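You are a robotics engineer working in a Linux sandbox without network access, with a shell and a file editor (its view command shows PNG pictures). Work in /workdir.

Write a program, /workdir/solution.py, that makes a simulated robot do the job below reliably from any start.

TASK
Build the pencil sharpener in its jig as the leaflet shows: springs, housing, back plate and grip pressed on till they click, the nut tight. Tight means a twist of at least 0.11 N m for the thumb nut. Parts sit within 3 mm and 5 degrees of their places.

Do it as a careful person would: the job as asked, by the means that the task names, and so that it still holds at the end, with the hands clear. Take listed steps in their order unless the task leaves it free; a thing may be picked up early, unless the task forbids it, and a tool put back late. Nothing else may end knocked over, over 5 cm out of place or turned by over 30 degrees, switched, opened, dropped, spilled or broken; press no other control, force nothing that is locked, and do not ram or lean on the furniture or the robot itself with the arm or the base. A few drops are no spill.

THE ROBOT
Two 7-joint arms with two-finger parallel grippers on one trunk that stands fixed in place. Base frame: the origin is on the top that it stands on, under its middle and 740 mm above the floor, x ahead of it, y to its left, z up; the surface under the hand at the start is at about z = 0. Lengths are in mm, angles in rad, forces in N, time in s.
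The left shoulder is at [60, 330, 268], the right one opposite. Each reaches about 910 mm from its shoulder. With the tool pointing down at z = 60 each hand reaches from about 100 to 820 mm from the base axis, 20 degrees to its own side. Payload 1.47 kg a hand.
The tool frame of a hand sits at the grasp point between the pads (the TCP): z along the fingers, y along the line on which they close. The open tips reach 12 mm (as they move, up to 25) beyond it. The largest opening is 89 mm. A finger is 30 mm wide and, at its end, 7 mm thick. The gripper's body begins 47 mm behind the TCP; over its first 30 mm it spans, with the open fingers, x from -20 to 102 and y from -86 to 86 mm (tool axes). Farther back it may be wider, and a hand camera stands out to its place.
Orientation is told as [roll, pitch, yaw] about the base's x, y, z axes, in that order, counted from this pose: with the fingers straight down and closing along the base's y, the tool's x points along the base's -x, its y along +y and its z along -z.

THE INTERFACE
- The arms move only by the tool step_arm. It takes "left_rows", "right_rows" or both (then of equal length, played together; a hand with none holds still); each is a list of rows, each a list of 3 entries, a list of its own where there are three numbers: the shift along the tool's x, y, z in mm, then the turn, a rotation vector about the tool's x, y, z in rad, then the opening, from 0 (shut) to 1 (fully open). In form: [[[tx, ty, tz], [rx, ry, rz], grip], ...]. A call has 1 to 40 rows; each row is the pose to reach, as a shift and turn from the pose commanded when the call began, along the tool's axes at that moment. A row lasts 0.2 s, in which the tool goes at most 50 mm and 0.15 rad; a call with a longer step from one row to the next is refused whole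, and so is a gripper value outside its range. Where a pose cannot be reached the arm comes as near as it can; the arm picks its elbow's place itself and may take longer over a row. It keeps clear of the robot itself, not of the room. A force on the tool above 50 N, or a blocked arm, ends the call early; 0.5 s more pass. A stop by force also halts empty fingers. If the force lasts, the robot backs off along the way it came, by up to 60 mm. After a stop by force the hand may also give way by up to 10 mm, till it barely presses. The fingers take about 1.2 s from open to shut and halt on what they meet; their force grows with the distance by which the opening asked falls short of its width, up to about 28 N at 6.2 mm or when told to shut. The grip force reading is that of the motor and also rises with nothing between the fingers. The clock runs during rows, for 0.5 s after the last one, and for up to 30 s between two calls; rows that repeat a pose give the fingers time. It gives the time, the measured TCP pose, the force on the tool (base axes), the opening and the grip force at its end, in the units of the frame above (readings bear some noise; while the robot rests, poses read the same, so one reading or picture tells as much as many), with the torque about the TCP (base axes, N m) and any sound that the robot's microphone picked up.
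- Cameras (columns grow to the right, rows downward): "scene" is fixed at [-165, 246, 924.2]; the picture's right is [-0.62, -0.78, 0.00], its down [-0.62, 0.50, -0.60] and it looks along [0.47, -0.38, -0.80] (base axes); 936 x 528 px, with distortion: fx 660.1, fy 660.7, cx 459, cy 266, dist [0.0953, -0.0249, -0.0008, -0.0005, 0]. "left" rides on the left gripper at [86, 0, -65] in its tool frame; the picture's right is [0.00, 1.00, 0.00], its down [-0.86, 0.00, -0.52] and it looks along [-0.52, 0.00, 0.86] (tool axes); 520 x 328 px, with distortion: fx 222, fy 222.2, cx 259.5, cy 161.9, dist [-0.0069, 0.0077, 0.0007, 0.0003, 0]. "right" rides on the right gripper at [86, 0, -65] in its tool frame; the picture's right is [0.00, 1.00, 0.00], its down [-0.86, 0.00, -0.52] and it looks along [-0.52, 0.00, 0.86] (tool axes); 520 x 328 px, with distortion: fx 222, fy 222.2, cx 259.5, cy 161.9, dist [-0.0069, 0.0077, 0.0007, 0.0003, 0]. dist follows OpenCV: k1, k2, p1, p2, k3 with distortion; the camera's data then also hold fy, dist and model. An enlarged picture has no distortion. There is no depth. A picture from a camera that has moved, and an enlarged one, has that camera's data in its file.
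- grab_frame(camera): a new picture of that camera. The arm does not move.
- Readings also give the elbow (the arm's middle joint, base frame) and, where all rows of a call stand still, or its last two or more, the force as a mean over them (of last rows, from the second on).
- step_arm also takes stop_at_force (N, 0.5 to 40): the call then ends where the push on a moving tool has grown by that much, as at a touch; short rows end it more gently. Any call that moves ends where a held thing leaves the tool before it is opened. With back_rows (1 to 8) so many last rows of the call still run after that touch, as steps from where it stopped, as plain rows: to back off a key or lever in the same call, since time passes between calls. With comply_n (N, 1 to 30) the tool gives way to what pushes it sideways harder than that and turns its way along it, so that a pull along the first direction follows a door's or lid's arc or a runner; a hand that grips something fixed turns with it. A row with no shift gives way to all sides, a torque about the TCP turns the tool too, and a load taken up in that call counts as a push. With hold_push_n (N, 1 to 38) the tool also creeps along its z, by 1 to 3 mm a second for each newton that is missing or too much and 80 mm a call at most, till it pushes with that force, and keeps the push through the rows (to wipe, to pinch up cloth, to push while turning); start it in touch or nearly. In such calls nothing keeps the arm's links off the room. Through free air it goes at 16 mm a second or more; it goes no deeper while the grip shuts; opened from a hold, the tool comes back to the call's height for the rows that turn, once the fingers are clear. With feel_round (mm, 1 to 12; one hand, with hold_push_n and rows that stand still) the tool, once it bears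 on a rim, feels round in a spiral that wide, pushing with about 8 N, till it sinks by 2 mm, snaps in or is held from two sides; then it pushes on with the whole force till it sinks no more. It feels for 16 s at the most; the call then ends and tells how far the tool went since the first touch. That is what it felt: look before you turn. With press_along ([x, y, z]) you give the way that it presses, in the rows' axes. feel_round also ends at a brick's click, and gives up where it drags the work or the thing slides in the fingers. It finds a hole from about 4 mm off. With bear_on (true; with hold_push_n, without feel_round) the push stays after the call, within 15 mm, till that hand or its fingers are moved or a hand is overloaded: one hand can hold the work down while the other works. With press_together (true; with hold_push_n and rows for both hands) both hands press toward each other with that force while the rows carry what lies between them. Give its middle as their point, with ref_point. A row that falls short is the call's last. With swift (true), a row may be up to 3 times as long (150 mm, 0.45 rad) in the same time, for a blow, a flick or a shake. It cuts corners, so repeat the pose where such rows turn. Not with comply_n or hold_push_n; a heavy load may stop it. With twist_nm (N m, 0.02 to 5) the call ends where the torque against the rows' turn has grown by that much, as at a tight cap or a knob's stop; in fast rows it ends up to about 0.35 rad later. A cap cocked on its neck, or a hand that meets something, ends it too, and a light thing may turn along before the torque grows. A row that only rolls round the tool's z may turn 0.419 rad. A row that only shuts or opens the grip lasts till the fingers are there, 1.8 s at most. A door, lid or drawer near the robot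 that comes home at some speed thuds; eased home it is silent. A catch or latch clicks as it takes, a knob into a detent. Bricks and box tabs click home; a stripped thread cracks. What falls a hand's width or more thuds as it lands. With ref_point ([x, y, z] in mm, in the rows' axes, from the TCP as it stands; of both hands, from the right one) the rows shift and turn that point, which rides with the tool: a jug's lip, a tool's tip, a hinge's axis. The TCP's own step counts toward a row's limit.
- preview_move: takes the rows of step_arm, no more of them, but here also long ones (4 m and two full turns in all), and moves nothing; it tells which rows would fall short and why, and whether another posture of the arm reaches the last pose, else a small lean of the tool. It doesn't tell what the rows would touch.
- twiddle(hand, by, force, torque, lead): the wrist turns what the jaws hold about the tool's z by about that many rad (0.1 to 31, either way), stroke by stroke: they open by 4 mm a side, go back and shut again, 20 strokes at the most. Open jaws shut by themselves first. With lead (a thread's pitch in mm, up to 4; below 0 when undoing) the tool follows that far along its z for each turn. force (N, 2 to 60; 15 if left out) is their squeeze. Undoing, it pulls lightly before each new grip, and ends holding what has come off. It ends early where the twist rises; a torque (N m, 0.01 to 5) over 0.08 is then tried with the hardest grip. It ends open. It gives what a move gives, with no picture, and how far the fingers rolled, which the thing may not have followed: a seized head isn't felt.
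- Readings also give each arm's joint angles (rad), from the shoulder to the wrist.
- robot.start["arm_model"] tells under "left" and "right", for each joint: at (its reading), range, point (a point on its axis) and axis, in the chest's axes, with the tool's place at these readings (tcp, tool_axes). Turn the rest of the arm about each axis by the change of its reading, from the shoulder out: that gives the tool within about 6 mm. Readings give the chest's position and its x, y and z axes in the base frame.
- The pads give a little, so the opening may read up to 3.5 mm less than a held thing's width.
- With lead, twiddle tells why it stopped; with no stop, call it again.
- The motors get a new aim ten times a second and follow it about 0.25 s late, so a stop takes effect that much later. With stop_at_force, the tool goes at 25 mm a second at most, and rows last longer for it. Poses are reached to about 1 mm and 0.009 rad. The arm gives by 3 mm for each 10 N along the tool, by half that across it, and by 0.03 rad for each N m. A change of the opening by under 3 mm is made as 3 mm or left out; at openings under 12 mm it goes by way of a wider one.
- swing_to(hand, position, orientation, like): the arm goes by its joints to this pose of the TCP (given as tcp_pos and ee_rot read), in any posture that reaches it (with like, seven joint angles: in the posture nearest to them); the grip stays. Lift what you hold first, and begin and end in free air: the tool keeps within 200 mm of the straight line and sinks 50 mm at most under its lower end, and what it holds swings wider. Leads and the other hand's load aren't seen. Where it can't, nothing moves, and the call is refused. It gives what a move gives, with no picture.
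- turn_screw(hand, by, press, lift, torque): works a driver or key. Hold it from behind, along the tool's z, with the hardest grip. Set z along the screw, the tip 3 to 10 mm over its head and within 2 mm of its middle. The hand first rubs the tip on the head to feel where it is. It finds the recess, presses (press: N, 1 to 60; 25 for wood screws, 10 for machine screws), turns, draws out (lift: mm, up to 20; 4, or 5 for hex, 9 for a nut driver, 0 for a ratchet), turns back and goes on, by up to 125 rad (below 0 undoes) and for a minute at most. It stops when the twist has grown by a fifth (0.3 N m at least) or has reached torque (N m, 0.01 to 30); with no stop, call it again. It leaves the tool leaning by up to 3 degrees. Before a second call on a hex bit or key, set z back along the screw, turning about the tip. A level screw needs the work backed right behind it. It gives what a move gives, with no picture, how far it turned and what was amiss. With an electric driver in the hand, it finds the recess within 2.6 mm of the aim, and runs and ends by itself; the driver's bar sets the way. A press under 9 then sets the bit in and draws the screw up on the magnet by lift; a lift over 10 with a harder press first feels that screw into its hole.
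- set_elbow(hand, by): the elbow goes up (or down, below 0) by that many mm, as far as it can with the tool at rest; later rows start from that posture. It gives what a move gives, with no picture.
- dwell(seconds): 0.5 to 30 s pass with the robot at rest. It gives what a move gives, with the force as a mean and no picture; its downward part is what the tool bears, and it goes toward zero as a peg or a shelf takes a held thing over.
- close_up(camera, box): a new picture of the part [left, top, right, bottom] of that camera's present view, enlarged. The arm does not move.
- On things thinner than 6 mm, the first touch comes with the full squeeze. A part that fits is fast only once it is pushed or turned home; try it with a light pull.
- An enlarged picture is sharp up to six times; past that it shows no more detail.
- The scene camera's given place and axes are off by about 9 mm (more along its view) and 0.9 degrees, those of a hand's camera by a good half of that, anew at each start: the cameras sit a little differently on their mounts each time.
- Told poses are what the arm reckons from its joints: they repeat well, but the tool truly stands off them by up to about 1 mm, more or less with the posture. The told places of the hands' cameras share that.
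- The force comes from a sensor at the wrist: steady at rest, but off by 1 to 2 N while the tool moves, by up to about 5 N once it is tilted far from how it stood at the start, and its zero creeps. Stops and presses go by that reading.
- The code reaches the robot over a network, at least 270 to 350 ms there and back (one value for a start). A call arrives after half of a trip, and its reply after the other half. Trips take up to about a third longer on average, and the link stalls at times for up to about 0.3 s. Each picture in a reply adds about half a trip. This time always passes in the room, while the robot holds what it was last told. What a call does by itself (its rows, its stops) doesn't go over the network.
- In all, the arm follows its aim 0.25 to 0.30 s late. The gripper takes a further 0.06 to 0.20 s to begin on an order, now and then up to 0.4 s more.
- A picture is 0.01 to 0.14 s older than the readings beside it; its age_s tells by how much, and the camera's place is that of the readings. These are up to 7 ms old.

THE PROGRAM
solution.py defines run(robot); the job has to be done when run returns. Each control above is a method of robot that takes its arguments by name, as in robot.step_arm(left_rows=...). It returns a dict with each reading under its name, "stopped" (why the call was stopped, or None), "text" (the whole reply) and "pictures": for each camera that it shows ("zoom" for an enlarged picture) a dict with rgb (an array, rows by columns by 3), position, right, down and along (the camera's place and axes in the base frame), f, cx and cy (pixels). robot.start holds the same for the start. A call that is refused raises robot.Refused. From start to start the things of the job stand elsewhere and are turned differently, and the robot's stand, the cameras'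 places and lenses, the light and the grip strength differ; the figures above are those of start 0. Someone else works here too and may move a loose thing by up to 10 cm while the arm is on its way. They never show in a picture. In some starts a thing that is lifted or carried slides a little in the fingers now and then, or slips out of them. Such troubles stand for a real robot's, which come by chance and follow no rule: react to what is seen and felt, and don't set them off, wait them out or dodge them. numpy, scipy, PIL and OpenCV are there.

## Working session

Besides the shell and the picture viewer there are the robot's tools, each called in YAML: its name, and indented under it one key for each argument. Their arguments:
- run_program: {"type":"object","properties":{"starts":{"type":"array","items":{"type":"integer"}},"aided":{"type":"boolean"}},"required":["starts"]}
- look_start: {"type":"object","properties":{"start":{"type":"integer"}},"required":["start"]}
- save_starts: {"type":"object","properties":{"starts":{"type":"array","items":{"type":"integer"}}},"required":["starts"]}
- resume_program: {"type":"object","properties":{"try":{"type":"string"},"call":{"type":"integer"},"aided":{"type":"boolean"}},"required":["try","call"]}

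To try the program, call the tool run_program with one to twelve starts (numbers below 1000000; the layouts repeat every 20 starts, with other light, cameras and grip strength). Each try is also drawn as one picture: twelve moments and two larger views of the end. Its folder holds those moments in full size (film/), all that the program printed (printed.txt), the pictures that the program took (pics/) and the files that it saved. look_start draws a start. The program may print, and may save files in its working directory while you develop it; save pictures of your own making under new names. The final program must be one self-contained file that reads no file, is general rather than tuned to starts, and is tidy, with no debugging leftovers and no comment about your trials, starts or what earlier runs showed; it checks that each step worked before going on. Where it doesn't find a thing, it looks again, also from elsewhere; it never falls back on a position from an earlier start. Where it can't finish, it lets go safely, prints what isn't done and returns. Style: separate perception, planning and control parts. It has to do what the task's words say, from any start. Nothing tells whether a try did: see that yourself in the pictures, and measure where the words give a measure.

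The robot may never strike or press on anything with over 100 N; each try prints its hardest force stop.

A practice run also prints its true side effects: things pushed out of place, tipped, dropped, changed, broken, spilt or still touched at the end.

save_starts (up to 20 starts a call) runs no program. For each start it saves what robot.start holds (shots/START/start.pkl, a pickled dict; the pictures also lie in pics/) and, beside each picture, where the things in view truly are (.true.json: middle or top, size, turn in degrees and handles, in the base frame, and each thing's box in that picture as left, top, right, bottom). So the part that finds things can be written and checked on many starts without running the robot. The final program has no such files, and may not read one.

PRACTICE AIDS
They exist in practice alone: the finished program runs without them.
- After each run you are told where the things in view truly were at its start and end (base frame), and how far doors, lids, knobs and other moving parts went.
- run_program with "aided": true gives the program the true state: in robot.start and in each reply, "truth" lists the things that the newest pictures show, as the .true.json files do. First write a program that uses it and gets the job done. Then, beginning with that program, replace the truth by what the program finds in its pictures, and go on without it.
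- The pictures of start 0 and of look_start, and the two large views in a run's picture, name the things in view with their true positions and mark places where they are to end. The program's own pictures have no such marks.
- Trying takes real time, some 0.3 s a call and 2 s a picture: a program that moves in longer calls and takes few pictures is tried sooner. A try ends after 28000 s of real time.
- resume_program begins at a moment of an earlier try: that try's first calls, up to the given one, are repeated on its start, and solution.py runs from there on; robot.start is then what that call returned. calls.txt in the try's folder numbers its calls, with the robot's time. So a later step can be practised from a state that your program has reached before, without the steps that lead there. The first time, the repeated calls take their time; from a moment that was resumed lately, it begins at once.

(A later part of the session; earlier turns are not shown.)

```bash
cd /workdir; cat src/60_job.py
```

```text
# =============================================================================
# The job
# =============================================================================

class Job:
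    """The right arm builds.  The left one fetches what the right can't take, and stops the crank while the nut is tightened."""

    TRIES = 10
    CLEAR_HEIGHT = 95.0
    THREAD_PITCH, NUT_TORQUE = 0.8, 0.16
    PROBES = [(0, 0)] + [(r * np.cos(a), r * np.sin(a)) for r, first in ((0.7, 0), (0.8, 0.8), (1.5, 0.4))
                         for a in first + np.array([0, 2, 1, 3]) * np.pi / 2]

    def __init__(self, robot):
        self.builder, self.helper = Arm(robot, "right"), Arm(robot, "left")
        self.world = World([self.builder.base, self.helper.base])
        self.planner = Planner(self.world, self.builder, self.helper)
        self.arm, self.load, self.setbacks = self.helper, None, 0
        self.todo = [("find the jig", self.find_jig), ("find the parts", self.find_parts)]
        for part in STEPS:
            self.todo.append((f"fit the {part.name}", partial(self.add, part)))
            if part is SPINDLE:
                self.todo.append(("turn the spindle to its place", self.set_spindle))
            if part is NUT:
                self.todo += [("run the nut down", self.run_nut_down), ("tighten the nut", self.tighten_nut)]
            if part in (NUT, GRIP):
                self.todo.append(("turn the crank to its place", self.set_crank))
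        self.todo.append(("take the hands away", self.withdraw))

    def run(self):
        while self.todo:
            self.persist(*self.todo[0])
            self.todo.pop(0)

    def persist(self, name, step):
        last = None
        for self.setbacks in range(self.TRIES):
            try:
                if last:
                    self.back_off()
                if isinstance(last, Unreachable):
                    with suppress(Unreachable):
                        self.travel_to_any(self.arm, self.planner.open_places(self.arm))
                return step()
            except Setback as setback:
                print(f"Setback in '{name}': {setback}.")
                last = setback
        raise Stuck(f"can't {name}")

    # ----- Getting about -----

    def use(self, arm):
        """Hands the work area over to an arm."""
        if arm is not self.arm:
            self.travel(self.arm, self.planner.parking[self.arm], 0)
            self.arm = arm

    def travel(self, arm, goal, opening=None, beyond=()):
        """Takes a hand to a pose, feeling its way wherever it is low; it has to be able to go on to the poses beyond."""
        opening = arm.opening if opening is None else opening
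        boxes, ready = (hand_boxes(width) + ([self.load.box] if self.load else []) for width in (arm.opening, opening))
        way = self.planner.route(arm, goal, boxes, ready, self.load)
        if way is None:
            raise Unreachable(f"the {arm.side} arm has no clear way")
        stride = Arm.CARRYING_SHIFT if self.load else Arm.ROW_SHIFT
        arm.go(way.rise, stride=stride)
        if way.slow:
            arm.turn_to(way.stops[1])
            arm.go(way.stops[2:-1], stride=stride)
        for stop in way.stops[-1 if way.slow else 1:]:
            arm.swing(stop)
        if not self.load and abs(opening - arm.opening) > 2:
            arm.open_to(opening)
        if distance(arm.aim, goal) > 1 or beyond:
            if not arm.can_follow([*way.descent, goal, *beyond]):
                raise Unreachable(f"the {arm.side} arm can't reach the place")
            path = steps_along([*way.descent, goal], 20, 0.1)
            free = [pose for pose in path if pose[2, 3] + min(box[4] for box in ready) > self.CLEAR_HEIGHT]
            if free:
                arm.go(free[1::2] + free[-1:], stride=stride)
            if len(free) < len(path):
                arm.go(path[len(free):], stop_at_force=7)

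    def travel_to_any(self, arm, goals, opening=None):
        """Goes to the first of these poses that the arm can get to, and returns it."""
        for goal in islice((goal for goal in goals if self.planner.reaches(arm, goal)), 25):
            self.planner.refused.append((arm, goal))
            with suppress(Unreachable):
                self.travel(arm, goal, opening)
                return self.planner.refused.pop()[1]
        raise Unreachable(f"the {arm.side} arm can't get to any of the places")

    def back_off(self):
        """After a setback, lifts the hand clear of the work and notes whether it has lost its part."""
        arm, load = self.arm, self.load
        if load and arm.load_width is None:
            self.world.last_seen[load.pick.part], self.load = load.pose, None
        if JIG in self.world.poses and distance_across(arm.aim, self.world.frame) < 110:
            lowest = self.load.box[4] if self.load else -finger_reach(arm.opening)
            arm.go([shifted(arm.aim, dz=max(0.0, self.world.top + 15 - arm.aim[2, 3] - lowest))], stop_at_force=12)

    def withdraw(self):
        self.travel(self.arm, turned(self.arm.base, self.world.frame @ flat(z=Arm.LOOKOUT_HEIGHT), 0))

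    # ----- Finding things -----

    def lookouts(self, near, reach, stations):
        """Looks over the table, first within reach of a place; yields the pictures from each station."""
        cells = self.world.cells()
        wanted = np.exp(-np.linalg.norm(cells[:, :2] - near[:2, 3], axis=1) / reach)
        self.use(self.builder)
        for _ in range(stations):
            self.travel_to_any(self.builder, self.planner.viewpoints(cells, wanted), 0)
            views = self.builder.panorama()
            yield views
            for view in views:
                wanted[view.sample(view.free_of(self.world.stand), cells) > 0.5] *= 0.05

    def survey(self, things, near, stations=9):
        """Looks over the table, first near a place, till the things are found."""
        world, views = self.world, []
        for fresh in self.lookouts(near, 400 if len(things) > 1 else 150, stations):
            views = views[-12:] * self.builder.calibrated + fresh
            world.review(fresh)
            for thing in world.loose() if JIG in world.poses else [JIG]:
                if thing not in world.poses and (fit := world.seek(thing, views)).score > thing.sure:
                    world.put(thing, fit.pose)
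            if all(thing in world.poses for thing in things):
                return

    def look_round(self, place):
        """Pictures of a place from three sides."""
        views = []
        for goals in self.planner.views_round(self.arm, place):
            with suppress(Unreachable):
                self.travel_to_any(self.arm, goals, 0)
                views += [self.arm.picture([130, top, 390, top + 164]) for top in (0, 76)]
        return views

    def recover(self, part):
        """Looks closely for a part that may have fallen: where it was lost, then wherever it seems to show from afar."""
        world, middle = self.world, flat(*part.shape.middle)
        lost = world.last_seen[part] @ middle
        views = self.look_round(lost)
        looks, best = [(lost, views)] if len(views) > 2 else [], world.seek_fallen(part, views, lost)
        lookouts = self.lookouts(lost, 150, 7)
        while best.score < part.sure_fallen and (views := next(lookouts, None)):
            hint = world.seek_fallen(part, views)
            place = hint.pose @ middle
            if hint.score < 0.5 * part.sure_fallen:
                continue
            close = next((close for other, close in looks if distance_across(place, other) < 40), None)
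            if close is None:
                close = self.look_round(place) or views
                looks.append((place, close))
                best = best_of([best, world.seek_fallen(part, close, place)])
            again = examine_fallen(close, part, world.bodies(LEAFLET), 0.3, hint.pose)
            if again.score > max(0.9 * best.score, 0.5 * part.sure_fallen):
                best = best_of([best, again, hint])
        if best.score > 0.65 * part.sure_fallen:
            world.put(part, right_way_up([view for _, close in looks for view in close], best.pose) if part is HOUSING else best.pose)

    def find(self, thing):
        if thing in self.world.touched:
            self.recover(thing)
        else:
            self.survey([thing], self.world.last_seen.get(thing, self.world.frame))
        if thing not in self.world.poses:
            raise Stuck(f"the {thing.name} is nowhere to be seen")

    def find_jig(self):
        world, arm = self.world, self.builder
        world.forget(JIG)
        self.find(JIG)
        self.planner.choose_parking(arm)
        self.travel(arm, world.frame @ flat(-20, 0, Arm.LOOKOUT_HEIGHT), 0)
        view = arm.whole_picture()
        leaflet = find_leaflet(view, world.frame)
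        if leaflet.score > LEAFLET.sure:
            world.put(LEAFLET, leaflet.pose)
        self.calibrate(arm)
        if LEAFLET in world.poses:
            view.pose = view.hand @ arm.mount
            world.put(LEAFLET, find_leaflet(view, world.frame).pose)

    def calibrate(self, arm):
        """Measures how an arm's camera sits, from pictures of the jig."""
        world, views = self.world, []
        for goal in self.planner.calibration_views(arm):
            with suppress(Unreachable):
                self.travel_to_any(arm, [goal], FULL_OPENING)
                views.append(self.picture_of(JIG, 12))
        if len(views) < 3:
            raise Setback("the jig can't be seen from enough sides")
        fit, mount = calibrate(views, world.shape(JIG), world.frame, world.around(world.frame, *world.members(JIG)), arm.mount)
        if fit.score < (0.47 if arm is self.builder else 0.35):
            raise Setback("the pictures of the jig don't agree")
        arm.mount, arm.calibrated = mount, True
        if arm is self.builder:
            world.put(JIG, upright(fit.pose))

    def find_parts(self):
        self.survey(self.world.loose(), self.world.frame, 6)

    def picture_of(self, thing, margin=4.0):
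        return self.arm.picture_of(apply(self.world.poses[thing], self.world.shape(thing).corners), margin)

    # ----- Taking and setting down -----

    def add(self, part):
        """Brings a part into its seat.  One that isn't held as it has to be is set down in a good place and taken again."""
        for _ in range(12):
            if part in self.world.fitted:
                return self.inspect(part)
            if not self.load:
                if part is HOUSING and self.setbacks > 1:
                    self.check_drawer()
                if part not in self.world.poses:
                    self.find(self.world.holder(part))
                self.take(self.planner.first_to_take(part))
            elif self.load.pick.part is part and self.load.ready:
                self.fit()
            else:
                self.set_down()
        raise Setback(f"the {part.name} can't be brought to hand")

    def take(self, part):
        """Takes a part.  The grasp is chosen anew if it is awkward, or if the part, seen from near by, needs another heading."""
        world, holder = self.world, self.world.holder(part)
        try:
            for _ in range(2):
                pick = self.approach(part)
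                for thing in dict.fromkeys([holder, part]):
                    if not world.locate(thing, [self.picture_of(thing, 12)], 3 if thing is holder else 1):
                        raise Setback(f"the {thing.name} isn't where it was")
                if awkwardness(part, pick.grasp) < 2 and pick.hand(world.poses[part])[:3, 1] @ pick.arm.aim[:3, 1] > 0.98:
                    break
            self.grasp(pick)
        except Setback:
            world.forget(world.holder(part))
            raise

    def approach(self, part):
        """Brings a hand above a part, ready to take it; returns how."""
        world = self.world
        for _ in range(18):
            pick, pose = self.planner.pick(part), world.poses[part]
            if pick is None:
                break
            self.use(pick.arm)
            if not pick.arm.calibrated:
                self.calibrate(pick.arm)
            top = max(thing.shape.heights(world.poses[thing]).max() for thing in world.members(world.holder(part)))
            try:
                self.travel(pick.arm, pick.hover(pose, top), pick.grasp.opening, [pick.hand(pose)])
                return pick
            except Unreachable:
                self.planner.refused.append((pick.arm, pick.hand(pose)))
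        self.planner.refused.clear()
        self.planner.bumps.clear()
        if part in world.touched and part not in world.pegged:
            self.drag(part)
        raise Unreachable(f"there is no way to take the {part.name} where it is")

    def drag(self, part):
        """Drags a part into the open under the shut finger tips."""
        world, arm = self.world, self.builder
        self.use(arm)
        for start, shift in islice(self.planner.drags(part), 12):
            with suppress(Unreachable):
                self.travel(arm, shifted(start, dz=30), 0, [start, shifted(start, *shift)])
                arm.follow([shifted(start, dz=5), shifted(start, dz=-6)], 3, stop_at_force=3)
                arm.rub(shifted(arm.aim, *shift), 5)
                world.put(part, shifted(world.poses[part], *shift))
                return arm.go([shifted(arm.aim, dz=35)], stride=15)

    def grasp(self, pick):
        """From above a part: goes down round it, makes sure that it is still there, shuts the fingers and lifts it."""
        world, arm, part = self.world, pick.arm, pick.part
        hand = pick.hand(world.poses[part])
        world.touched.add(part)
        self.planner.bumps.append(hand)
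        if arm.follow([drawn_back(hand, arm.aim[2, 3] - hand[2, 3]), hand], stop_at_force=6) and distance(arm.pose, hand) > 1.5:
            raise Setback(f"the fingers met something beside the {part.name}")
        if not world.locate(part, [self.picture_of(part)], 1) or distance(pick.hand(world.poses[part]), hand) > 3.5:
            raise Setback(f"the {part.name} isn't between the fingers")
        arm.open_to(pick.grasp.squeeze)
        views = [self.picture_of(part)]
        held = inverse(views[0].hand) @ world.poses[part] @ flat(yaw=pick.turn)
        fit, slid = world.locate_held(part, pick.grasp, held, views)
        if not world.shows(part, fit) or not -5 < arm.opening - pick.grasp.width < 2.5:
            arm.open_to(pick.grasp.opening)
            raise Setback(f"the fingers didn't get hold of the {part.name}")
        self.planner.bumps.pop()
        world.lift(part)
        self.load, arm.load_width = Load(pick, fit.pose if slid else held, fit.pose), arm.opening
        arm.go([drawn_back(arm.aim, 35 + 25 * max(0.0, pick.grasp.lean))], stop_at_force=12)
        self.measure_load()

    def measure_load(self, views=None):
        load, part = self.load, self.load.pick.part
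        corners = apply(load.pose, part.shape.corners)
        fit, slid = self.world.locate_held(part, load.pick.grasp, load.taken, views or [self.arm.picture_of(corners, 15)])
        if slid or not self.world.shows(part, fit):
            fit, slid = self.world.locate_held(part, load.pick.grasp, load.taken, [self.arm.picture_of(corners, 50)])
        if not self.world.shows(part, fit):
            load.doubt = 30.0
            raise Setback(f"the {part.name} isn't seen in the fingers")
        load.taken, load.held, load.doubt = fit.pose if slid else load.taken, fit.pose, 0.0

    def release(self, pose, gap, rise):
        """Lets the part go where it stands, and draws the fingers up."""
        pick, self.load = self.load.pick, None
        self.world.put(pick.part, pose)
        pick.arm.open_to(pick.grasp.width + gap)
        pick.arm.go([shifted(pick.arm.aim, dz=rise)], stride=15)

    def set_down(self):
        """Lowers the part till it touches.  If it does so early, and again in another place, it hangs lower than it seems.

        One that had fallen over is looked for anew, as it may roll or stand otherwise than thought.
        """
        arm, load = self.arm, self.load
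        with suppress(Setback):
            self.measure_load()
        above = self.travel_to_any(arm, (shifted(hand, dz=20 + load.doubt) for hand in self.planner.spots(load)))
        arm.follow([shifted(above, dz=-23 - load.doubt)], stop_at_force=4)
        if above[2, 3] - arm.pose[2, 3] < 15 and not load.bumped:
            load.bumped = True
            self.planner.bumps.append(above)
            arm.go([shifted(above, dz=20)])
            raise Setback(f"something is in the way of the {load.pick.part.name}")
        self.release(load.pick.part.shape.on_table(load.pose), 10, 35)
        if tilt_of(load.pick.grasp.frame) > 0.3:
            self.world.forget(load.pick.part)

    # ----- Fitting -----

    def fit(self):
        world, arm, load = self.world, self.builder, self.load
        part = load.pick.part
        height, base = part.halts[0]
        target = world.target(part, base, height)
        self.travel(arm, load.hand_for(shifted(target, dz=max(height + 10, world.top + 18 - target[2, 3]))))
        self.measure_load()
        for number, (height, base) in enumerate(part.halts):
            if number:
                self.feel_down(target, height, height + 1.5)
            target = self.line_up(height, base)
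        self.feel_down(target, part.rest if part.slides_home else part.rest - 2.5, part.rest + part.leeway)
        if part.clicks and not arm.press():
            load.tries += 1
            raise Setback(f"the {part.name} didn't click")
        rest = flat(z=part.rest) if part is NUT else leaning(CRANK_SAG * (part is CRANK))
        world.fitted.append(part)
        self.release(flat(*load.pose[:2, 3], target[2, 3], yaw_of(load.pose)) @ rest, 5, 45)

    def line_up(self, height, base):
        """Halts the part above its seat, measures it and what it has to meet, and brings the two in line; returns the seat."""
        world, arm, load = self.world, self.builder, self.load
        part = load.pick.part
        halt = load.hand_for(shifted(world.target(part, base, height), dz=height)) @ flat(part.peek)
        arm.follow([shifted(halt, dz=arm.aim[2, 3] - halt[2, 3]), halt], stop_at_force=5)
        if distance(arm.pose, halt) > 3:
            raise Setback(f"the {part.name} met something above its seat")
        both = np.r_[apply(load.pose, part.shape.corners), apply(world.frame @ part.seat, part.shape.corners)]
        views = [self.picture_of(JIG), arm.picture_of(both, 2)]
        self.measure_load(views)
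        if not load.ready:
            raise Setback(f"the {part.name} has slid in the fingers")
        extra = [(part.shape, views[0].hand @ load.held)]
        world.locate_jig(views, extra)
        if base is not JIG:
            world.locate_fitted(base, views, extra)
        target = world.target(part, base, height)
        arm.arrive(load.hand_for(shifted(target, dz=height)), 0.025 if height > 20 or part.turns == ROUND else 0.0)
        return target

    def feel_down(self, target, goal, enough):
        """Lowers the part towards a height above its seat; where it catches before it is low enough, it is tried a little aside."""
        arm, load = self.builder, self.load
        part = load.pick.part
        probes = [shifted(target, dx, dy) for dx, dy in self.PROBES]
        if part is CRANK:
            probes[1:1] = [target @ flat(yaw=turn) for turn in (0.14, -0.14)]
        for number, probe in enumerate(probes):
            hand = load.hand_for(probe)
            if number:
                arm.go([shifted(arm.aim, dz=2.5)])
                arm.arrive(shifted(hand, dz=arm.pose[2, 3] - hand[2, 3]), 0.0)
            gently = part.touch < 2 and arm.aim[2, 3] - hand[2, 3] < goal + 12
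            arm.follow([shifted(hand, dz=goal)], 0.4 if gently else Arm.ROW_SHIFT, stop_at_force=part.touch if gently else max(part.touch, 3))
            if arm.pose[2, 3] - hand[2, 3] < enough:
                return
        load.tries += 1
        raise Setback(f"the {part.name} catches on something")

    def sides_of(self, part):
        """Yields pictures of a fitted part: from where the hand is, then from two more sides."""
        yield self.picture_of(part, 10)
        for turn in (-1.2, 1.2):
            self.travel(self.builder, turned(self.builder.base, flat(*self.world.poses[part][:2, 3], self.world.top + 45), turn))
            yield self.picture_of(part, 10)

    def inspect(self, part):
        """Looks, from several sides if need be, whether a part that was let go sits in its seat."""
        world, arm = self.world, self.builder
        for view in self.sides_of(part):
            views = [view]
            if part in (ROLLER, RING, HOUSING, BACK, COLLAR):
                views.append(arm.picture_of(apply(world.poses[SPINDLE], [(0, 0, 50), (0, 0, 84)]), 12))
                world.locate_fitted(SPINDLE, views, [])
            if world.seated(part, views):
                return
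        world.fitted.remove(part)
        world.forget(part)
        raise Setback(f"the {part.name} isn't in its seat")

    def check_drawer(self):
        """The drawer stands loose under the housing, and keeps it from going on if it has been pushed out of its seat."""
        self.use(self.builder)
        self.travel(self.builder, self.world.frame @ DRAWER.seat @ flat(z=self.world.top + 25, yaw=np.pi))
        self.add(DRAWER)

    # ----- The spindle, the nut and the crank -----

    def set_spindle(self):
        """Turns the spindle by its shaft till its arm points at the drawer."""
        for _ in range(4):
            angle = self.world.locate_spindle(list(self.sides_of(SPINDLE)))
            if abs(angle) < 0.3:
                return
            self.hand_over_axis(angle / 2, SPINDLE.seat[2, 3] + 54)
            self.builder.roll(-angle)
            self.builder.go([shifted(self.builder.aim, dz=40)], stride=15)
        raise Setback("the spindle doesn't stay in its place")

    def hand_over_axis(self, turn, tip=NUT.seat[2, 3] + 5.5):
        """Brings the builder's open fingers beside the nut, or with their tips at another height on the spindle."""
        arm, goal = self.builder, turned(self.builder.base, self.world.frame @ flat(z=tip + finger_reach(24)), turn)
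        if distance(arm.aim, goal) > 8:
            self.travel(arm, shifted(goal, dz=40), 34)
            arm.go([goal], stop_at_force=6)
            return
        if arm.opening < 33:
            arm.open_to(34)
        arm.swing(goal)

    def crank_angle(self):
        """How far the crank stands from its place, as seen from beside the nut."""
        for turn in (2.6, 0.8, -1.2):
            self.hand_over_axis(turn)
            view = self.builder.picture_of(apply(self.world.frame @ CRANK.seat, at_height(circle(0, 0, 55), 12)))
            angle = self.world.locate_crank([view])
            if angle is not None:
                return angle
        raise Setback("the crank isn't seen")

    def stroke(self, sweep):
        """Turns the nut clockwise.  The hand bears down on it meanwhile, which brakes the spindle."""
        self.hand_over_axis(2.6)
        return self.builder.roll(-sweep, hold_push_n=6, twist_nm=0.06)

    def run_nut_down(self):
        """Turns the nut till the crank turns with it."""
        for _ in range(7):
            self.stroke(5.2)
        angle = self.crank_angle()
        for _ in range(8):
            sweep = float(np.clip(angle % (2 * np.pi), 1.5, 5.2))
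            stopped, expected = self.stroke(sweep), angle - sweep
            angle = self.crank_angle()
            if stopped or abs(wrap(angle - expected)) < 0.4:
                return
        raise Setback("the nut doesn't come down on the crank")

    def set_crank(self, tolerance=0.025):
        """Turns the crank to its place by the nut.  The pads pull the nut's flats into line, so each turn begins where the last ended."""
        turn = np.inf
        for _ in range(6):
            angle = self.crank_angle()
            if abs(angle) < tolerance:
                return
            turn = turn if abs(turn - angle) < 2.6 else angle / 2
            self.hand_over_axis(turn)
            self.builder.roll(-angle)
            turn -= angle
        raise Setback("the crank doesn't stay in its place")

    def tighten_nut(self):
        """Twists the nut while the helper's fingers stand in the crank's way."""
        helper = self.helper
        self.set_crank(0.5)
        plan = self.planner.crank_stop()
        if plan is None:
            raise Stuck("the left hand can't get to the crank")
        (high, ready, stop), turn, angle = plan
        self.hand_over_axis(turn)
        try:
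            helper.swing(high)
            helper.go([ready, stop @ flat(z=30)])
            helper.go([stop], stop_at_force=6)
            for _ in range(12):
                self.hand_over_axis(turn)
                if "torque asked for" in (self.builder.twiddle(angle, self.THREAD_PITCH, self.NUT_TORQUE) or ""):
                    break
            else:
                raise Setback("the nut doesn't get tight")
        finally:
            if distance(helper.aim, stop) < distance(high, stop) - 5:
                helper.go([ready, high], stride=20)
            helper.swing(self.planner.parking[helper])
        self.crank_angle()
        if not self.world.seated(NUT, [self.picture_of(NUT, 10)]):
            raise Setback("the nut doesn't sit on the crank")

    # ----- Giving up -----

    def let_go(self):
        """Sets down what is held, and takes the hand away."""
        with suppress(Setback):
            self.back_off()
        with suppress(Setback):
            if self.load:
                self.set_down()
        with suppress(Setback):
            self.withdraw()


def run(robot):
    job = Job(robot)
    try:
        job.run()
        print("The sharpener is built.")
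    except Stuck as reason:
        job.let_go()
        print(f"Stopped: {reason}. Not done: {'; '.join(name for name, _ in job.todo)}.")
```

```bash
cd /workdir; cat src/40_plan.py
```

```text
# =============================================================================
# Planning
# =============================================================================

def polar(base, hand):
    """A hand pose about an arm's base: radius, azimuth, height, turn (0 with the camera outermost) and lean."""
    dx, dy = hand[:2, 3] - base
    azimuth, heading = np.arctan2(dy, dx), yaw_of(hand)
    return np.array([np.hypot(dx, dy), azimuth, hand[2, 3], wrap(heading - azimuth - np.pi), lean_of(flat(yaw=-heading) @ hand)])


def from_polar(base, radius, azimuth, z, turn=0.0, lean=0.0):
    return flat(*base, 0, azimuth) @ flat(radius, 0, z, np.pi + turn) @ leaning(lean)


def turned(base, pose, turn):
    """An upright hand at that pose's place, with this turn."""
    return from_polar(base, *polar(base, pose)[:3], turn)


def drawn_back(hand, height):
    return hand @ flat(z=height / hand[2, 2])


def over_table(hand, opening):
    """The hand's pose, raised if any of the hand would be under the table's top."""
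    lowest = apply(hand, [(x, 0, box[4]) for box in hand_boxes(opening) for x in box[:2]])[:, 2].min()
    return shifted(hand, dz=max(0.0, TABLE_HEIGHT - lowest))


def finger_tips(hand, opening):
    across = [side * (opening / 2 + thickness) for side in (-1, 1) for thickness in (0, 7)]
    return apply(hand, list(product((-PAD_HALF_WIDTH, PAD_HALF_WIDTH), across, [-finger_reach(opening)])))


class Kinematics:
    """An arm's joints.  The arm is always kept with its elbow straight above the line from its base to its wrist."""

    FREE = [0, 1, 3, 4, 5, 6]
    SHOULDER, ELBOW, WRIST = 1, 3, 5

    def __init__(self, model, chest):
        self.rest, self.limits = np.array(model["at"]), np.array(model["range"])
        self.points, self.axes = np.add(model["point"], chest), unit(np.array(model["axis"]))
        self.hand = rigid(Rotation.from_matrix(np.transpose(model["tool_axes"]) * TOOL_AXES).as_matrix(), np.add(model["tcp"], chest))
        self.base = self.points[0, :2]

    def chain(self, angles):
        """The hand's pose, and each joint's place and axis."""
        pose, points, axes = np.eye(4), [], []
        for point, axis, turn in zip(self.points, self.axes, Rotation.from_rotvec(self.axes * np.c_[angles - self.rest]).as_matrix()):
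            points.append(apply(pose, point))
            axes.append(pose[:3, :3] @ axis)
            pose = pose @ rigid(turn, point - turn @ point)
        return pose @ self.hand, np.array(points), np.array(axes)

    def skeleton(self, angles):
        """Points along the arm from the shoulder to the hand, and lastly the elbow's motor, which stands out to one side."""
        hand, points, axes = self.chain(angles)
        knots = [*points[[self.SHOULDER, self.ELBOW, self.WRIST]], *apply(hand, [(0, 0, 220), (-60, 0, 80), (0, 0, 30)])]
        return np.vstack([*(np.linspace(a, b, 8) for a, b in zip(knots, knots[1:])), points[self.ELBOW] - 75 * axes[self.ELBOW]])

    def solve(self, goal, overbend=0.0):
        """The joint angles for a hand pose, or None; the elbow may be taken to bend that much beyond its limit."""
        _, azimuth, _, turn, _ = polar(self.base, goal)
        angles = np.array([azimuth * np.sign(self.axes[0, 2]), 0.0, 0.0, 2.0, 0.0, 1.15, 0.0])
        angles[6] = turn * np.sign(self.chain(angles)[2][6, 2])
        for _ in range(40):
            pose, points, axes = self.chain(angles)
            miss = np.r_[goal[:3, 3] - pose[:3, 3], 300 * to_vector(goal @ inverse(pose))[3:]]
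            if np.abs(miss).max() < 0.2:
                angles[[4, 6]] = wrap(angles[[4, 6]])
                highest = self.limits[:, 1] + overbend * np.eye(7)[self.ELBOW]
                return angles if ((angles > self.limits[:, 0] + 0.02) & (angles < highest - 0.02)).all() else None
            jacobian = np.c_[np.cross(axes, pose[:3, 3] - points), 300 * axes][self.FREE].T
            step = jacobian.T @ np.linalg.solve(jacobian @ jacobian.T + 100 * np.eye(6), miss)
            angles[self.FREE] += step / max(1.0, 3 * np.abs(step).max())
        return None


class Obstacles:
    """Points that a hand has to keep away from, given in clouds with a margin each."""

    def __init__(self, clouds):
        self.points = np.vstack([points for points, _ in clouds])
        self.margins = np.concatenate([np.full(len(points), margin) for points, margin in clouds])

    def room(self, boxes, hands, enough=10.0):
        """The least distance beyond the margins from a hand at any of these poses; its boxes are taller than any thing.

        A hand that leans far is tried higher up as well, as it might pass under the points.
        """
        boxes = np.array(boxes)
        low, high = boxes[:, [0, 2, 4]], boxes[:, [1, 3, 4]] + (0, 0, 150)
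        least = enough
        for hand in (shifted(hand, dz=dz) for hand in hands for dz in range(0, 1 if tilt_of(hand) < 0.7 else 61, 15)):
            local = apply(inverse(hand), self.points)
            near = np.maximum(low.min(0) - local, local - high.max(0)).max(1) < self.margins + least
            if near.any():
                outside = np.maximum(low - local[near, None], local[near, None] - high).clip(0)
                gaps = np.linalg.norm(outside, axis=2).min(1)
                least = min(least, float((gaps - self.margins[near] - (gaps == 0)).min()))
            if least < 0:
                break
        return least

    def spare(self, skeleton, radius=55.0):
        """Whether an arm's links between the elbow and the hand keep clear of all but its own shoulder."""
        tall = (self.points[:, 2] > 200) & (np.linalg.norm(self.points[:, :2] - skeleton[0, :2], axis=1) > 100)
        links = skeleton[8:24]
        return bool((np.linalg.norm(links[:, None] - self.points[tall], axis=2) - self.margins[tall] > radius).all())


def gap_to(points, boxes, hand):
    """The least distance from a hand to points that it may reach under."""
    return Obstacles([(apply(inverse(hand), points), 0.0)]).room(boxes, [flat()])


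class Way:
    """From where a hand is to a goal: straight moves up to a height, stops round the arm's base, straight moves down.

    To get past the trunk, the hand may go round in a lane: tucked in or stretched out, at a given radius from the base.
    """

    def __init__(self, arm, goal, height, lane, allowed):
        self.base, self.height, self.lane, self.allowed, self.slow = arm.base, height, lane, allowed, False
        self.rise, self.descent = self.ramp(arm.aim), self.ramp(goal)[::-1]
        first, last = polar(self.base, self.rise[-1]), polar(self.base, self.descent[0])
        self.places = np.linspace(first, last, 2 + int(abs(last[1] - first[1]) / 1.2))
        if lane:
            self.places = np.array([first, *((lane, *place[1:]) for place in self.places), last])
        self.stops = [from_polar(self.base, *place) for place in self.places]

    def ramp(self, hand):
        """From a pose up to where the arm can swing; very near its base or far from it, the hand backs out the way it points."""
        radius, azimuth, z, turn, lean = polar(self.base, hand)
        height = max(z, self.height)
        lifted = shifted(hand, dz=min(height - z, 120)) if 260 < radius < 670 else drawn_back(hand, min(height - z, 40 if radius < 670 else 20))
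        radius, turn = np.clip(polar(self.base, lifted)[0], 260, 700 - 0.4 * height), np.clip(turn, -2.95, 2.95)
        top = from_polar(self.base, radius, azimuth, height, turn, lean if 0 < lean < 0.65 else 0.0)
        return [lifted if self.allowed(lifted) else hand, top]

    def slowed(self, bulge, turn):
        """The same way by close stops for straight moves, bulging to one side; the hand swings to this turn for them, and back."""
        places = np.vstack([self.places[0], *(np.linspace(a, b, 6)[1:] for a, b in zip(self.places, self.places[1:]))])
        side = unit((self.stops[-1] - self.stops[0])[[1, 0], 3] * (1, -1))
        stops = [turned(self.base, shifted(from_polar(self.base, *place), *bulge * np.sin(angle) * side), turn) @ leaning(place[4])
                 for place, angle in zip(places, np.linspace(0, np.pi, len(places)))]
        way = copy(self)
        way.stops, way.slow = [self.stops[0], *stops, self.stops[-1]], True
        return way

    def risk(self, things, load):
        """Grows with the height, with the length, and most with the stretch on which the part hangs over other things."""
        points = np.array([(stop @ load.held)[:2, 3] for stop in steps_along(self.stops[1:-1], 10, 9)])
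        over = things.query(points)[0] < min(load.pick.part.shape.radius, 40) + 12
        return self.height + np.linalg.norm(np.diff(points, axis=0), axis=1) @ (over[1:] + 0.15)


@dataclass
class Pick:
    """A way to take a part; turn is that between the part as it lies and its look-alike that the grasp refers to."""
    arm: object
    part: Part
    grasp: Grasp
    turn: float
    to_fit: bool
    cost: float

    def hand(self, pose):
        return pose @ flat(yaw=self.turn) @ self.grasp.hand

    def hover(self, pose, top):
        """The hand drawn back from its grasp, with the tips well over that height."""
        hand = self.hand(pose)
        return drawn_back(hand, top + 25 - finger_tips(hand, self.grasp.width)[:, 2].min())


@dataclass
class Load:
    """A part in a hand: how it was taken, its pose in the hand's frame then and now, and how often it was tried in its seat.

    doubt is how much lower it may hang if the camera has lost track of it.  bumped tells that it met something over the table.
    """
    pick: Pick
    taken: np.ndarray
    held: np.ndarray
    tries: int = 0
    doubt: float = 0.0
    bumped: bool = False

    @property
    def ready(self):
        """Whether the part is held as it has to be to be fitted.  The spindle can't stand on the table, and is fitted as it is held."""
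        if self.pick.part is SPINDLE:
            return tilt_of(SPINDLE.stance(self.held)) < 0.3
        slide = self.held @ self.pick.grasp.hand
        spot = inverse(self.pick.grasp.hand) @ flat(self.pick.grasp.x, self.pick.grasp.y, self.pick.grasp.tip)
        askew = self.doubt or tilt_of(slide) > 0.1 or distance(slide @ spot, spot) > 3.5
        return self.pick.to_fit and self.tries < 2 and not askew

    @property
    def pose(self):
        return self.pick.arm.pose @ self.held

    @property
    def box(self):
        corners = apply(self.held, self.pick.part.shape.corners)
        (x0, y0, z0), (x1, y1, _) = corners.min(0), corners.max(0)
        return x0, x1, y0, y1, z0 - self.doubt

    def hand_for(self, pose):
        """The hand's pose that brings the part there; the hand stays upright unless the part has tipped in it."""
        return pose @ inverse(self.held if tilt_of(self.held) > 0.03 else upright(self.held))


def awkwardness(part, grasp):
    """The cost of a grasp on a standing part.  The more the pads' edge slants, the higher up it crosses the part's middle."""
    missed = (PAD_HALF_WIDTH - grasp.aside) * np.tan(grasp.lean)
    return (0.7 * (grasp.width < 10) + 3 * grasp.lean + (grasp.gape - 12) / 150
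            + max(0.0, missed - 1.5) / 2 + 2 * max(0.0, grasp.tip + missed + 2.5 - part.shape.height))


def rescues(part, pose):
    """Grasps for a part that has fallen over; the more upright and gently it can be set down, the less they cost."""
    ways, costs, floor = [], [], max(TABLE_HEIGHT, part.shape.heights(pose).min())

    def frames(spot, *depths):
        return [inverse(pose) @ flat(*spot[:2, 3], z, yaw_of(spot)) for z in sorted({max(floor, spot[2, 3] - depth) for depth in depths})]

    for waist in part.waists:
        spot = pose @ flat(waist.x, waist.y, waist.tip, waist.yaw)
        if abs(spot[2, 1]) < 0.27:
            ways += [Grasp(0, 0, 0.6, waist.width, 0, aside, lean, gape, frame) for frame in frames(spot, 6, 14, 20) for gape in (12, 5)
                     for lean, aside in ((-1.1, -16), (0.47, 13), (0.65, 13), (0, 0), (0, 13), (0, -13))]
    if (part.turns == ROUND or part is HOUSING) and abs(pose[2, 2]) < 0.2:
        middle = apply(pose, part.shape.middle)
        lengthwise, = frames(flat(*middle[:2], part.shape.heights(pose).max(), np.arctan2(-pose[0, 2], pose[1, 2])), 23)
        ways += [Grasp(0, 0, 0.6, part.shape.height, yaw, aside, 0, 8, lengthwise) for yaw in (0, np.pi) for aside in (0, 14, -14)]
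    for grasp in ways:
        stance = part.stance(inverse(grasp.hand))
        drop = distance(over_table(stance @ grasp.hand, grasp.width), stance @ grasp.hand)
        costs.append(2 * tilt_of(stance) + drop / 10 - grasp.gape / 10 + (pose @ grasp.frame)[2, 3] / 10)
    return list(zip(ways, np.subtract(costs, min(costs, default=0))))


class Planner:
    """Chooses grasps, ways, places to look from and places to set a part down."""

    # Lean, aside and gape of a grasp.  Wide open, the fingers reach farther round the robot's base.
    SLANTS = ([(lean, aside, 12) for lean, aside in ((0, 0), (0.15, 8), (0.3, 12), (0.45, 13), (0.6, 14), (0.3, 7), (0.36, 4), (0.4, 1))]
              + [(0.5, aside, gape) for aside in (12, 10.5, 9, 8, 7, 6, 4.5, 3, 1, -1) for gape in (45, 90)]
              + [(0.3, 2, 90), (0.25, -2, 90)])
    MOST_TURN, OVERBEND = 2.85, 0.135

    def __init__(self, world, builder, helper):
        self.world, self.builder, self.helper = world, builder, helper
        self.refused, self.bumps, self.parking, self.parked = [], [], {}, {}
        for arm in (builder, helper):
            self.choose_parking(arm)

    def choose_parking(self, arm):
        """Finds a pose high up and inside the work area for an arm to wait in."""
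        for azimuth in (0, 0.4, -0.4, 0.8, -0.8):
            self.parking[arm] = from_polar(arm.base, 260, azimuth, 600)
            self.parked[arm] = arm.joints.skeleton(arm.joints.solve(self.parking[arm]))
            if self.world.holds(self.parked[arm]):
                return

    def obstacles(self, arm, margin=0.0, without=()):
        """The things on the table, the robot's stand, and the other arm where it is parked."""
        clouds = [(shape.cloud(pose), margin) for shape, pose in self.world.bodies(*without)]
        clouds += [(shape.cloud(pose), 0.0) for shape, pose in self.world.stand]
        return Obstacles(clouds + [(self.parked[self.helper if arm is self.builder else self.builder], 60.0)])

    def has_room(self, arm, angles, obstacles):
        """Whether the elbow and the hand stay inside the work area, and the links clear of the obstacles."""
        skeleton = arm.joints.skeleton(angles)
        return self.world.holds(skeleton) and obstacles.spare(skeleton)

    def keeps_off_walls(self, arm, hand):
        angles = arm.joints.solve(hand, self.OVERBEND)
        return angles is None or self.world.holds(arm.joints.skeleton(angles))

    def can_stand(self, arm, hand, overbend=0.0):
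        angles = arm.joints.solve(hand, overbend)
        return angles is not None and self.has_room(arm, angles, self.obstacles(arm, without=self.world.poses))

    def reaches(self, arm, hand, opening=30.0):
        """Near its base an arm gets a little farther in than its usual posture allows; the finger tips are kept off the bases."""
        if any(np.linalg.norm(finger_tips(hand, opening) - (*each.base, 58), axis=1).min() < 82 for each in self.parked):
            return False
        if any(arm is who and distance(hand, pose) < 12 and np.trace(hand @ inverse(pose)) > 3.995 for who, pose in self.refused):
            return False
        return abs(polar(arm.base, hand)[3]) < self.MOST_TURN and self.can_stand(arm, hand, self.OVERBEND)

    def by_the_body(self, arm, hand):
        """Whether a hand or its wrist is close to the trunk or to the other arm's base."""
        others = [pose for _, pose in self.world.stand if distance_across(pose, flat(*arm.base)) > 1]
        return any(distance_across(hand @ flat(z=z), pose) < 220 for z in (0, 200) for pose in others)

    def can_shut(self, hand, width):
        """Whether the finger tips, which come forward as they shut, stay off the arms' feet: squares that bulge in front."""
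        tips = np.vstack([finger_tips(hand, width)[:, :2] - each.base for each in self.parked])
        return np.abs(tips).max(1).min() > 51 and np.linalg.norm(tips - (16, 0), axis=1).min() > 55

    def route(self, arm, goal, boxes, ready, load):
        """A clear way to a pose, or None.  An empty hand takes the lowest one; a part is carried low and over bare table.

        The hand fills the boxes up to the last stop, and the ready ones from there on.
        """
        obstacles, lowest = self.obstacles(arm, 12.0), min(box[4] for box in boxes + ready)
        levels = (60, 100, 150, 220, 290)[0 if load else 1:] if LEAFLET in self.world.poses else (290,)
        ways = [Way(arm, goal, level - lowest, lane, partial(self.keeps_off_walls, arm)) for lane in (0, 185, 235, 400) for level in levels]
        if load:
            things = cKDTree(obstacles.points[:, :2])
            slow = [way.slowed(bulge, turn) for way in ways for turn in way.places[[-1, 0], 3]
                    for bulge in ([0] if way.lane else (0, 40, -40, 80, -80, 120, -120))]
            ways = sorted(slow, key=lambda way: (way.lane > 0, way.risk(things, load))) + ways
        cramped = []
        for way in ways:
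            descent = way.descent[:1] + steps_along(way.descent, 30, 0.3)
            if obstacles.room(ready, descent) > 0 and self.can_swing(arm, way.stops, boxes, obstacles):
                if obstacles.room(boxes, steps_along(way.rise, 30, 0.3)) > 0:
                    return way
                cramped.append(way)
        return max(cramped, key=lambda way: way.height, default=None)

    def can_swing(self, arm, stops, boxes, obstacles):
        """Whether the arm keeps clear as it goes by its joints from one of these poses to the next."""
        if obstacles.room(boxes, stops) <= 0:
            return False
        postures = [arm.joints.solve(stop) for stop in stops]
        if any(angles is None for angles in postures):
            return False
        passed = [angles for a, b in zip(postures, postures[1:]) for angles in np.linspace(a, b, 3 + int(np.abs(b - a).max() / 0.12))[1:]]
        return (obstacles.room(boxes, (arm.joints.chain(angles)[0] for angles in passed)) > 0
                and all(self.has_room(arm, angles, obstacles) for angles in passed[::-2]))

    def options(self, part, pose, to_fit):
        """All ways to take a part: by the builder as it has to be held to be fitted, or else by either arm in any way."""
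        arms = [self.builder] if part is SPINDLE else [self.builder, self.helper]
        turns = np.arange(part.turns) * 2 * np.pi / part.turns
        if part.turns == ROUND:
            turns += polar(self.builder.base, pose)[1] - yaw_of(pose)
        if tilt_of(pose) > 0.6:
            turns, holds = [0.0], [] if to_fit else [(arm, grasp, cost) for grasp, cost in rescues(part, pose) for arm in arms]
        elif to_fit or part is SPINDLE:
            seat = self.world.frame @ part.seat
            usable = [grasp for grasp in part.grasps if self.reaches(self.builder, seat @ grasp.hand)]
            holds = [(self.builder, grasp, 0.8 * rank) for rank, grasp in enumerate(usable[:1] if part.turns > 1 else usable)]
        else:
            own = [*part.handles, *part.grasps] if part.turns == 1 else part.handles or part.grasps[:1]
            grasps = [replace(grasp, lean=lean, aside=aside, gape=gape) for grasp in own for lean, aside, gape in self.SLANTS]
            holds = [(arm, grasp, awkwardness(part, grasp)) for arm in arms for grasp in grasps]
        picks = [Pick(arm, part, grasp, turn, to_fit, cost) for arm, grasp, cost in holds for turn in turns]
        for pick in picks:
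            hand = pick.hand(pose)
            pick.cost += 0.25 * abs(polar(pick.arm.base, hand)[3]) + 3 * (pick.arm is self.helper)
            pick.cost += sum(0.8 for arm, refused in self.refused if arm is pick.arm and distance(refused, hand) < 70)
            failures = sum(distance(bump, hand) < 25 and abs(bump[:3, 1] @ hand[:3, 1]) > 0.98 for bump in self.bumps)
            pick.cost += 1.5 * failures if failures < 3 else np.inf
        return sorted((pick for pick in picks if pick.cost < np.inf), key=lambda pick: pick.cost)

    def best_pick(self, part, pose, to_fit):
        """The cheapest way to take a part at that pose, a tight one costing more; None if there is none."""
        obstacles = {arm: self.obstacles(arm, without=[part]) for arm in (self.builder, self.helper)}
        itself, best = np.r_[part.shape.cloud(pose), apply(pose, part.shape.corners)], None
        for pick in self.options(part, pose, to_fit):
            if best and pick.cost > best.cost:
                break
            boxes, hands = hand_boxes(pick.grasp.opening), [pick.hand(pose), pick.hover(pose, part.shape.heights(pose).max())]
            room = obstacles[pick.arm].room(boxes, hands)
            pick.cost += 0.3 * max(0.0, 8 - room) + 2 * (pick.grasp.lean < 0 and self.by_the_body(pick.arm, hands[1]))
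            if (room > 2 and (not best or pick.cost < best.cost) and gap_to(itself, boxes, hands[0]) > 1
                    and distance(over_table(hands[0], pick.grasp.width), hands[0]) < 0.5
                    and self.can_shut(hands[0], pick.grasp.width) and self.reaches(pick.arm, hands[0], pick.grasp.opening)
                    and self.keeps_off_walls(pick.arm, hands[1])):
                best = pick
        return best

    def pick(self, part):
        pose = self.world.poses[part]
        return self.best_pick(part, pose, True) or self.best_pick(part, pose, False)

    def drags(self, part):
        """Where the builder's shut finger tips can bear on a part, each with a shift that takes it away from other things."""
        arm, skin = self.builder, apply(self.world.poses[part], part.shape.skin)
        obstacles, boxes = self.obstacles(arm, without=[part]), hand_boxes(0)
        things = cKDTree(obstacles.points[obstacles.points[:, 2] < 130, :2])
        shifts = sorted(circle(0, 0, 60), key=lambda shift: -sum(things.query(skin[::9, :2] + share * shift)[0].clip(0, 70).mean()
                                                                 for share in (0.25, 0.5, 1)))
        spots = skin[skin[:, 2] >= [skin[near, 2].max() for near in cKDTree(skin[:, :2]).query_ball_point(skin[:, :2], 6)]]
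        spots = spots[np.argsort(-things.query(spots[:, :2])[0])][::1 + len(spots) // 12]
        for shift, spot, aside, turn in product(shifts[:8:2], spots, (0, 11, -11), sorted(np.arange(-2.5, 2.6, 0.5), key=abs)):
            start = turned(arm.base, flat(*spot), turn) @ flat(aside, 0, finger_reach(0))
            path = [shifted(start, *share * shift) for share in (0, 0.3, 0.6, 1)]
            if (gap_to(skin, boxes, shifted(start, dz=2.5)) > 0 and obstacles.room(boxes, path) > 2
                    and self.reaches(arm, path[0], 0) and self.reaches(arm, path[-1], 0)):
                yield start, shift

    def ahead(self, part):
        """The planner for the time when this part's turn has come."""
        later = copy(self)
        later.world = self.world.foreseen(part)
        return later

    def hemmed_in(self, part):
        """Whether a part that stands by the builder's base is much easier to take now than with more built next to it."""
        if self.world.holder(part) is BLOCK or distance_across(self.world.poses.get(part, self.world.frame), flat(*self.builder.base)) > 150:
            return False
        now, later = self.pick(part), self.ahead(part).pick(part)
        return now is not None and (later is None or later.cost > now.cost + 1)

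    def first_to_take(self, part):
        """The part itself, or one to be moved first: one that will be hemmed in, or one that leaves no room for the fingers."""
        world, later = self.world, STEPS[STEPS.index(part) + 1:]
        first = next(filter(self.hemmed_in, later), None)
        if first or self.pick(part):
            return first or part
        for other in later:
            if other in world.poses and distance_across(world.poses[other], world.poses[part]) < other.shape.radius + 100:
                without = copy(self)
                without.world = copy(world)
                without.world.poses = {thing: pose for thing, pose in world.poses.items() if thing is not other}
                if world.holder(other) is other and without.pick(part) and self.pick(other):
                    return other
        return part

    def spots(self, load):
        """Hand poses at which to set the held part down so that the builder can take it well; near and roomy ones first."""
        arm, part, table = load.pick.arm, load.pick.part, self.world.table
        obstacles = self.obstacles(arm)
        taken = cKDTree(np.vstack([obstacles.points[obstacles.points[:, 2] < 130, :2], *(bump[:2, 3] for bump in self.bumps)]))
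        cells = grid(table.min(0), table.max(0), 20)
        radii = np.linalg.norm(cells - self.builder.base, axis=1)
        apart = np.min([np.linalg.norm(cells - pose[:2, 3], axis=1) for _, pose in self.world.stand], axis=0)
        room = taken.query(cells)[0]
        usable = (Delaunay(table).find_simplex(cells) >= 0) & (radii > 235) & (radii < 640) & (apart > 170) & (room > 25)
        costs = np.linalg.norm(cells - arm.aim[:2, 3], axis=1) - 6 * room.clip(0, 25 + part.shape.radius)
        stance, later = flat(yaw=yaw_of(arm.aim)) @ part.stance(load.held), self.ahead(part)
        middle = apply(stance, part.shape.corners).mean(0)[:2]
        for dearest, count in ((0.65, 60), (3.0, 300)):
            for cell, eighth in product(cells[usable][np.argsort(costs[usable])[:count]], (0, 1, -1, 2, -2, 3, -3, 4)):
                pose = flat(*cell, 0, eighth * np.pi / 4) @ flat(*-middle) @ stance
                hand = over_table(load.hand_for(pose), load.pick.grasp.width)
                if (taken.query(apply(pose, part.shape.tops)[:, :2])[0].min() > 15
                        and obstacles.room(hand_boxes(load.pick.grasp.width + 12), [hand]) > 6 and self.reaches(arm, hand)):
                    again = later.best_pick(part, pose, tilt_of(pose) < 0.6)
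                    if again and again.cost < dearest:
                        yield hand

    def viewpoints(self, cells, wanted):
        """Poses from which the builder's camera sees most of the wanted cells of the table, best first."""
        arm, options = self.builder, []
        focal, centre, _ = arm.lens
        bodies = self.world.stand + self.world.bodies(LEAFLET, *STEPS)
        for radius, azimuth in ((r, a) for r in (290, 400, 520) for a in np.arange(-2.4, 2.5, 0.4)):
            for turn in (-2.4, -1.2, 0.0, 1.2, 2.4):
                hand = from_polar(arm.base, radius, azimuth, Arm.LOOKOUT_HEIGHT, turn)
                if (apply(inverse(self.world.frame), hand[:3, 3]) < (*World.AREA[1] + 50, np.inf)).all():
                    camera = hand @ arm.mount
                    local = apply(inverse(camera), cells)
                    pixels = centre + focal * local[:, :2] / np.maximum(local[:, 2:], 1.0)
                    seen = ((pixels > (15, 15)) & (pixels < (505, 225))).all(1) & (np.linalg.norm(local, axis=1) < 640)
                    seen[seen] = ~hidden(cells[seen], camera[:3, 3], bodies)
                    options.append((hand, seen))
        return [hand for hand, seen in sorted(options, key=lambda option: -wanted[option[1]].sum())]

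    def open_places(self, arm):
        """Poses with much room round them, for a hand that finds no way on from where it is."""
        azimuth, turn = polar(arm.base, self.parking[arm])[1], np.clip(polar(arm.base, arm.aim)[3], -2.8, 2.8)
        return [from_polar(arm.base, radius, azimuth, z, turn) for z in (220, 330) for radius in (300, 400)]

    def views_round(self, arm, place):
        """For each of three sides, the poses from which an arm's camera can look at a place, near ones first."""
        radius, azimuth = polar(arm.base, place)[:2]
        return [[from_polar(arm.base, max(radius, 240), azimuth + aside, z, turn) for z in (190, 250) for aside in (0, -0.25, 0.25)]
                for turn in (0.0, -1.9, 1.9)]

    def calibration_views(self, arm):
        """Poses round the jig that show it from all sides."""
        above = self.world.frame @ flat(-21, 0, max(160, self.world.top + 50), np.pi)
        return [above @ flat(0, side) for side in (-130, 130)] + [turned(arm.base, above, turn) for turn in (-2.3, -0.75, 0.8, 2.35)]

    def crank_stop(self):
        """The helper's way to where its shut fingers lie in the crank's path, and the turn and angle of a stroke clear of it."""
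        frame, helper = self.world.frame, self.helper
        for azimuth, lift in product((1.48, 1.1, 1.85, 0.7), (60, 0, 120)):
            stop = frame @ flat(yaw=azimuth) @ flat(39, 0, 100) @ leaning(-1.2) @ flat(z=finger_reach(0), yaw=-np.pi / 2)
            way = [shifted(stop @ flat(z=90), dz=lift), stop @ flat(z=90), stop]
            obstacles = self.obstacles(helper, 5.0, [JIG, *self.world.fitted])
            if (all(self.can_stand(helper, pose) for pose in way)
                    and self.can_swing(helper, [helper.aim, way[0]], hand_boxes(0), obstacles)):
                towards = wrap(yaw_of(frame) + azimuth - polar(self.builder.base, frame)[1])
                first, last = max((towards - 1.1, -2.8), (2.8, towards + 1.1), key=lambda span: span[0] - span[1])
                return way, first, min(2.2, first - last)
        return None
```

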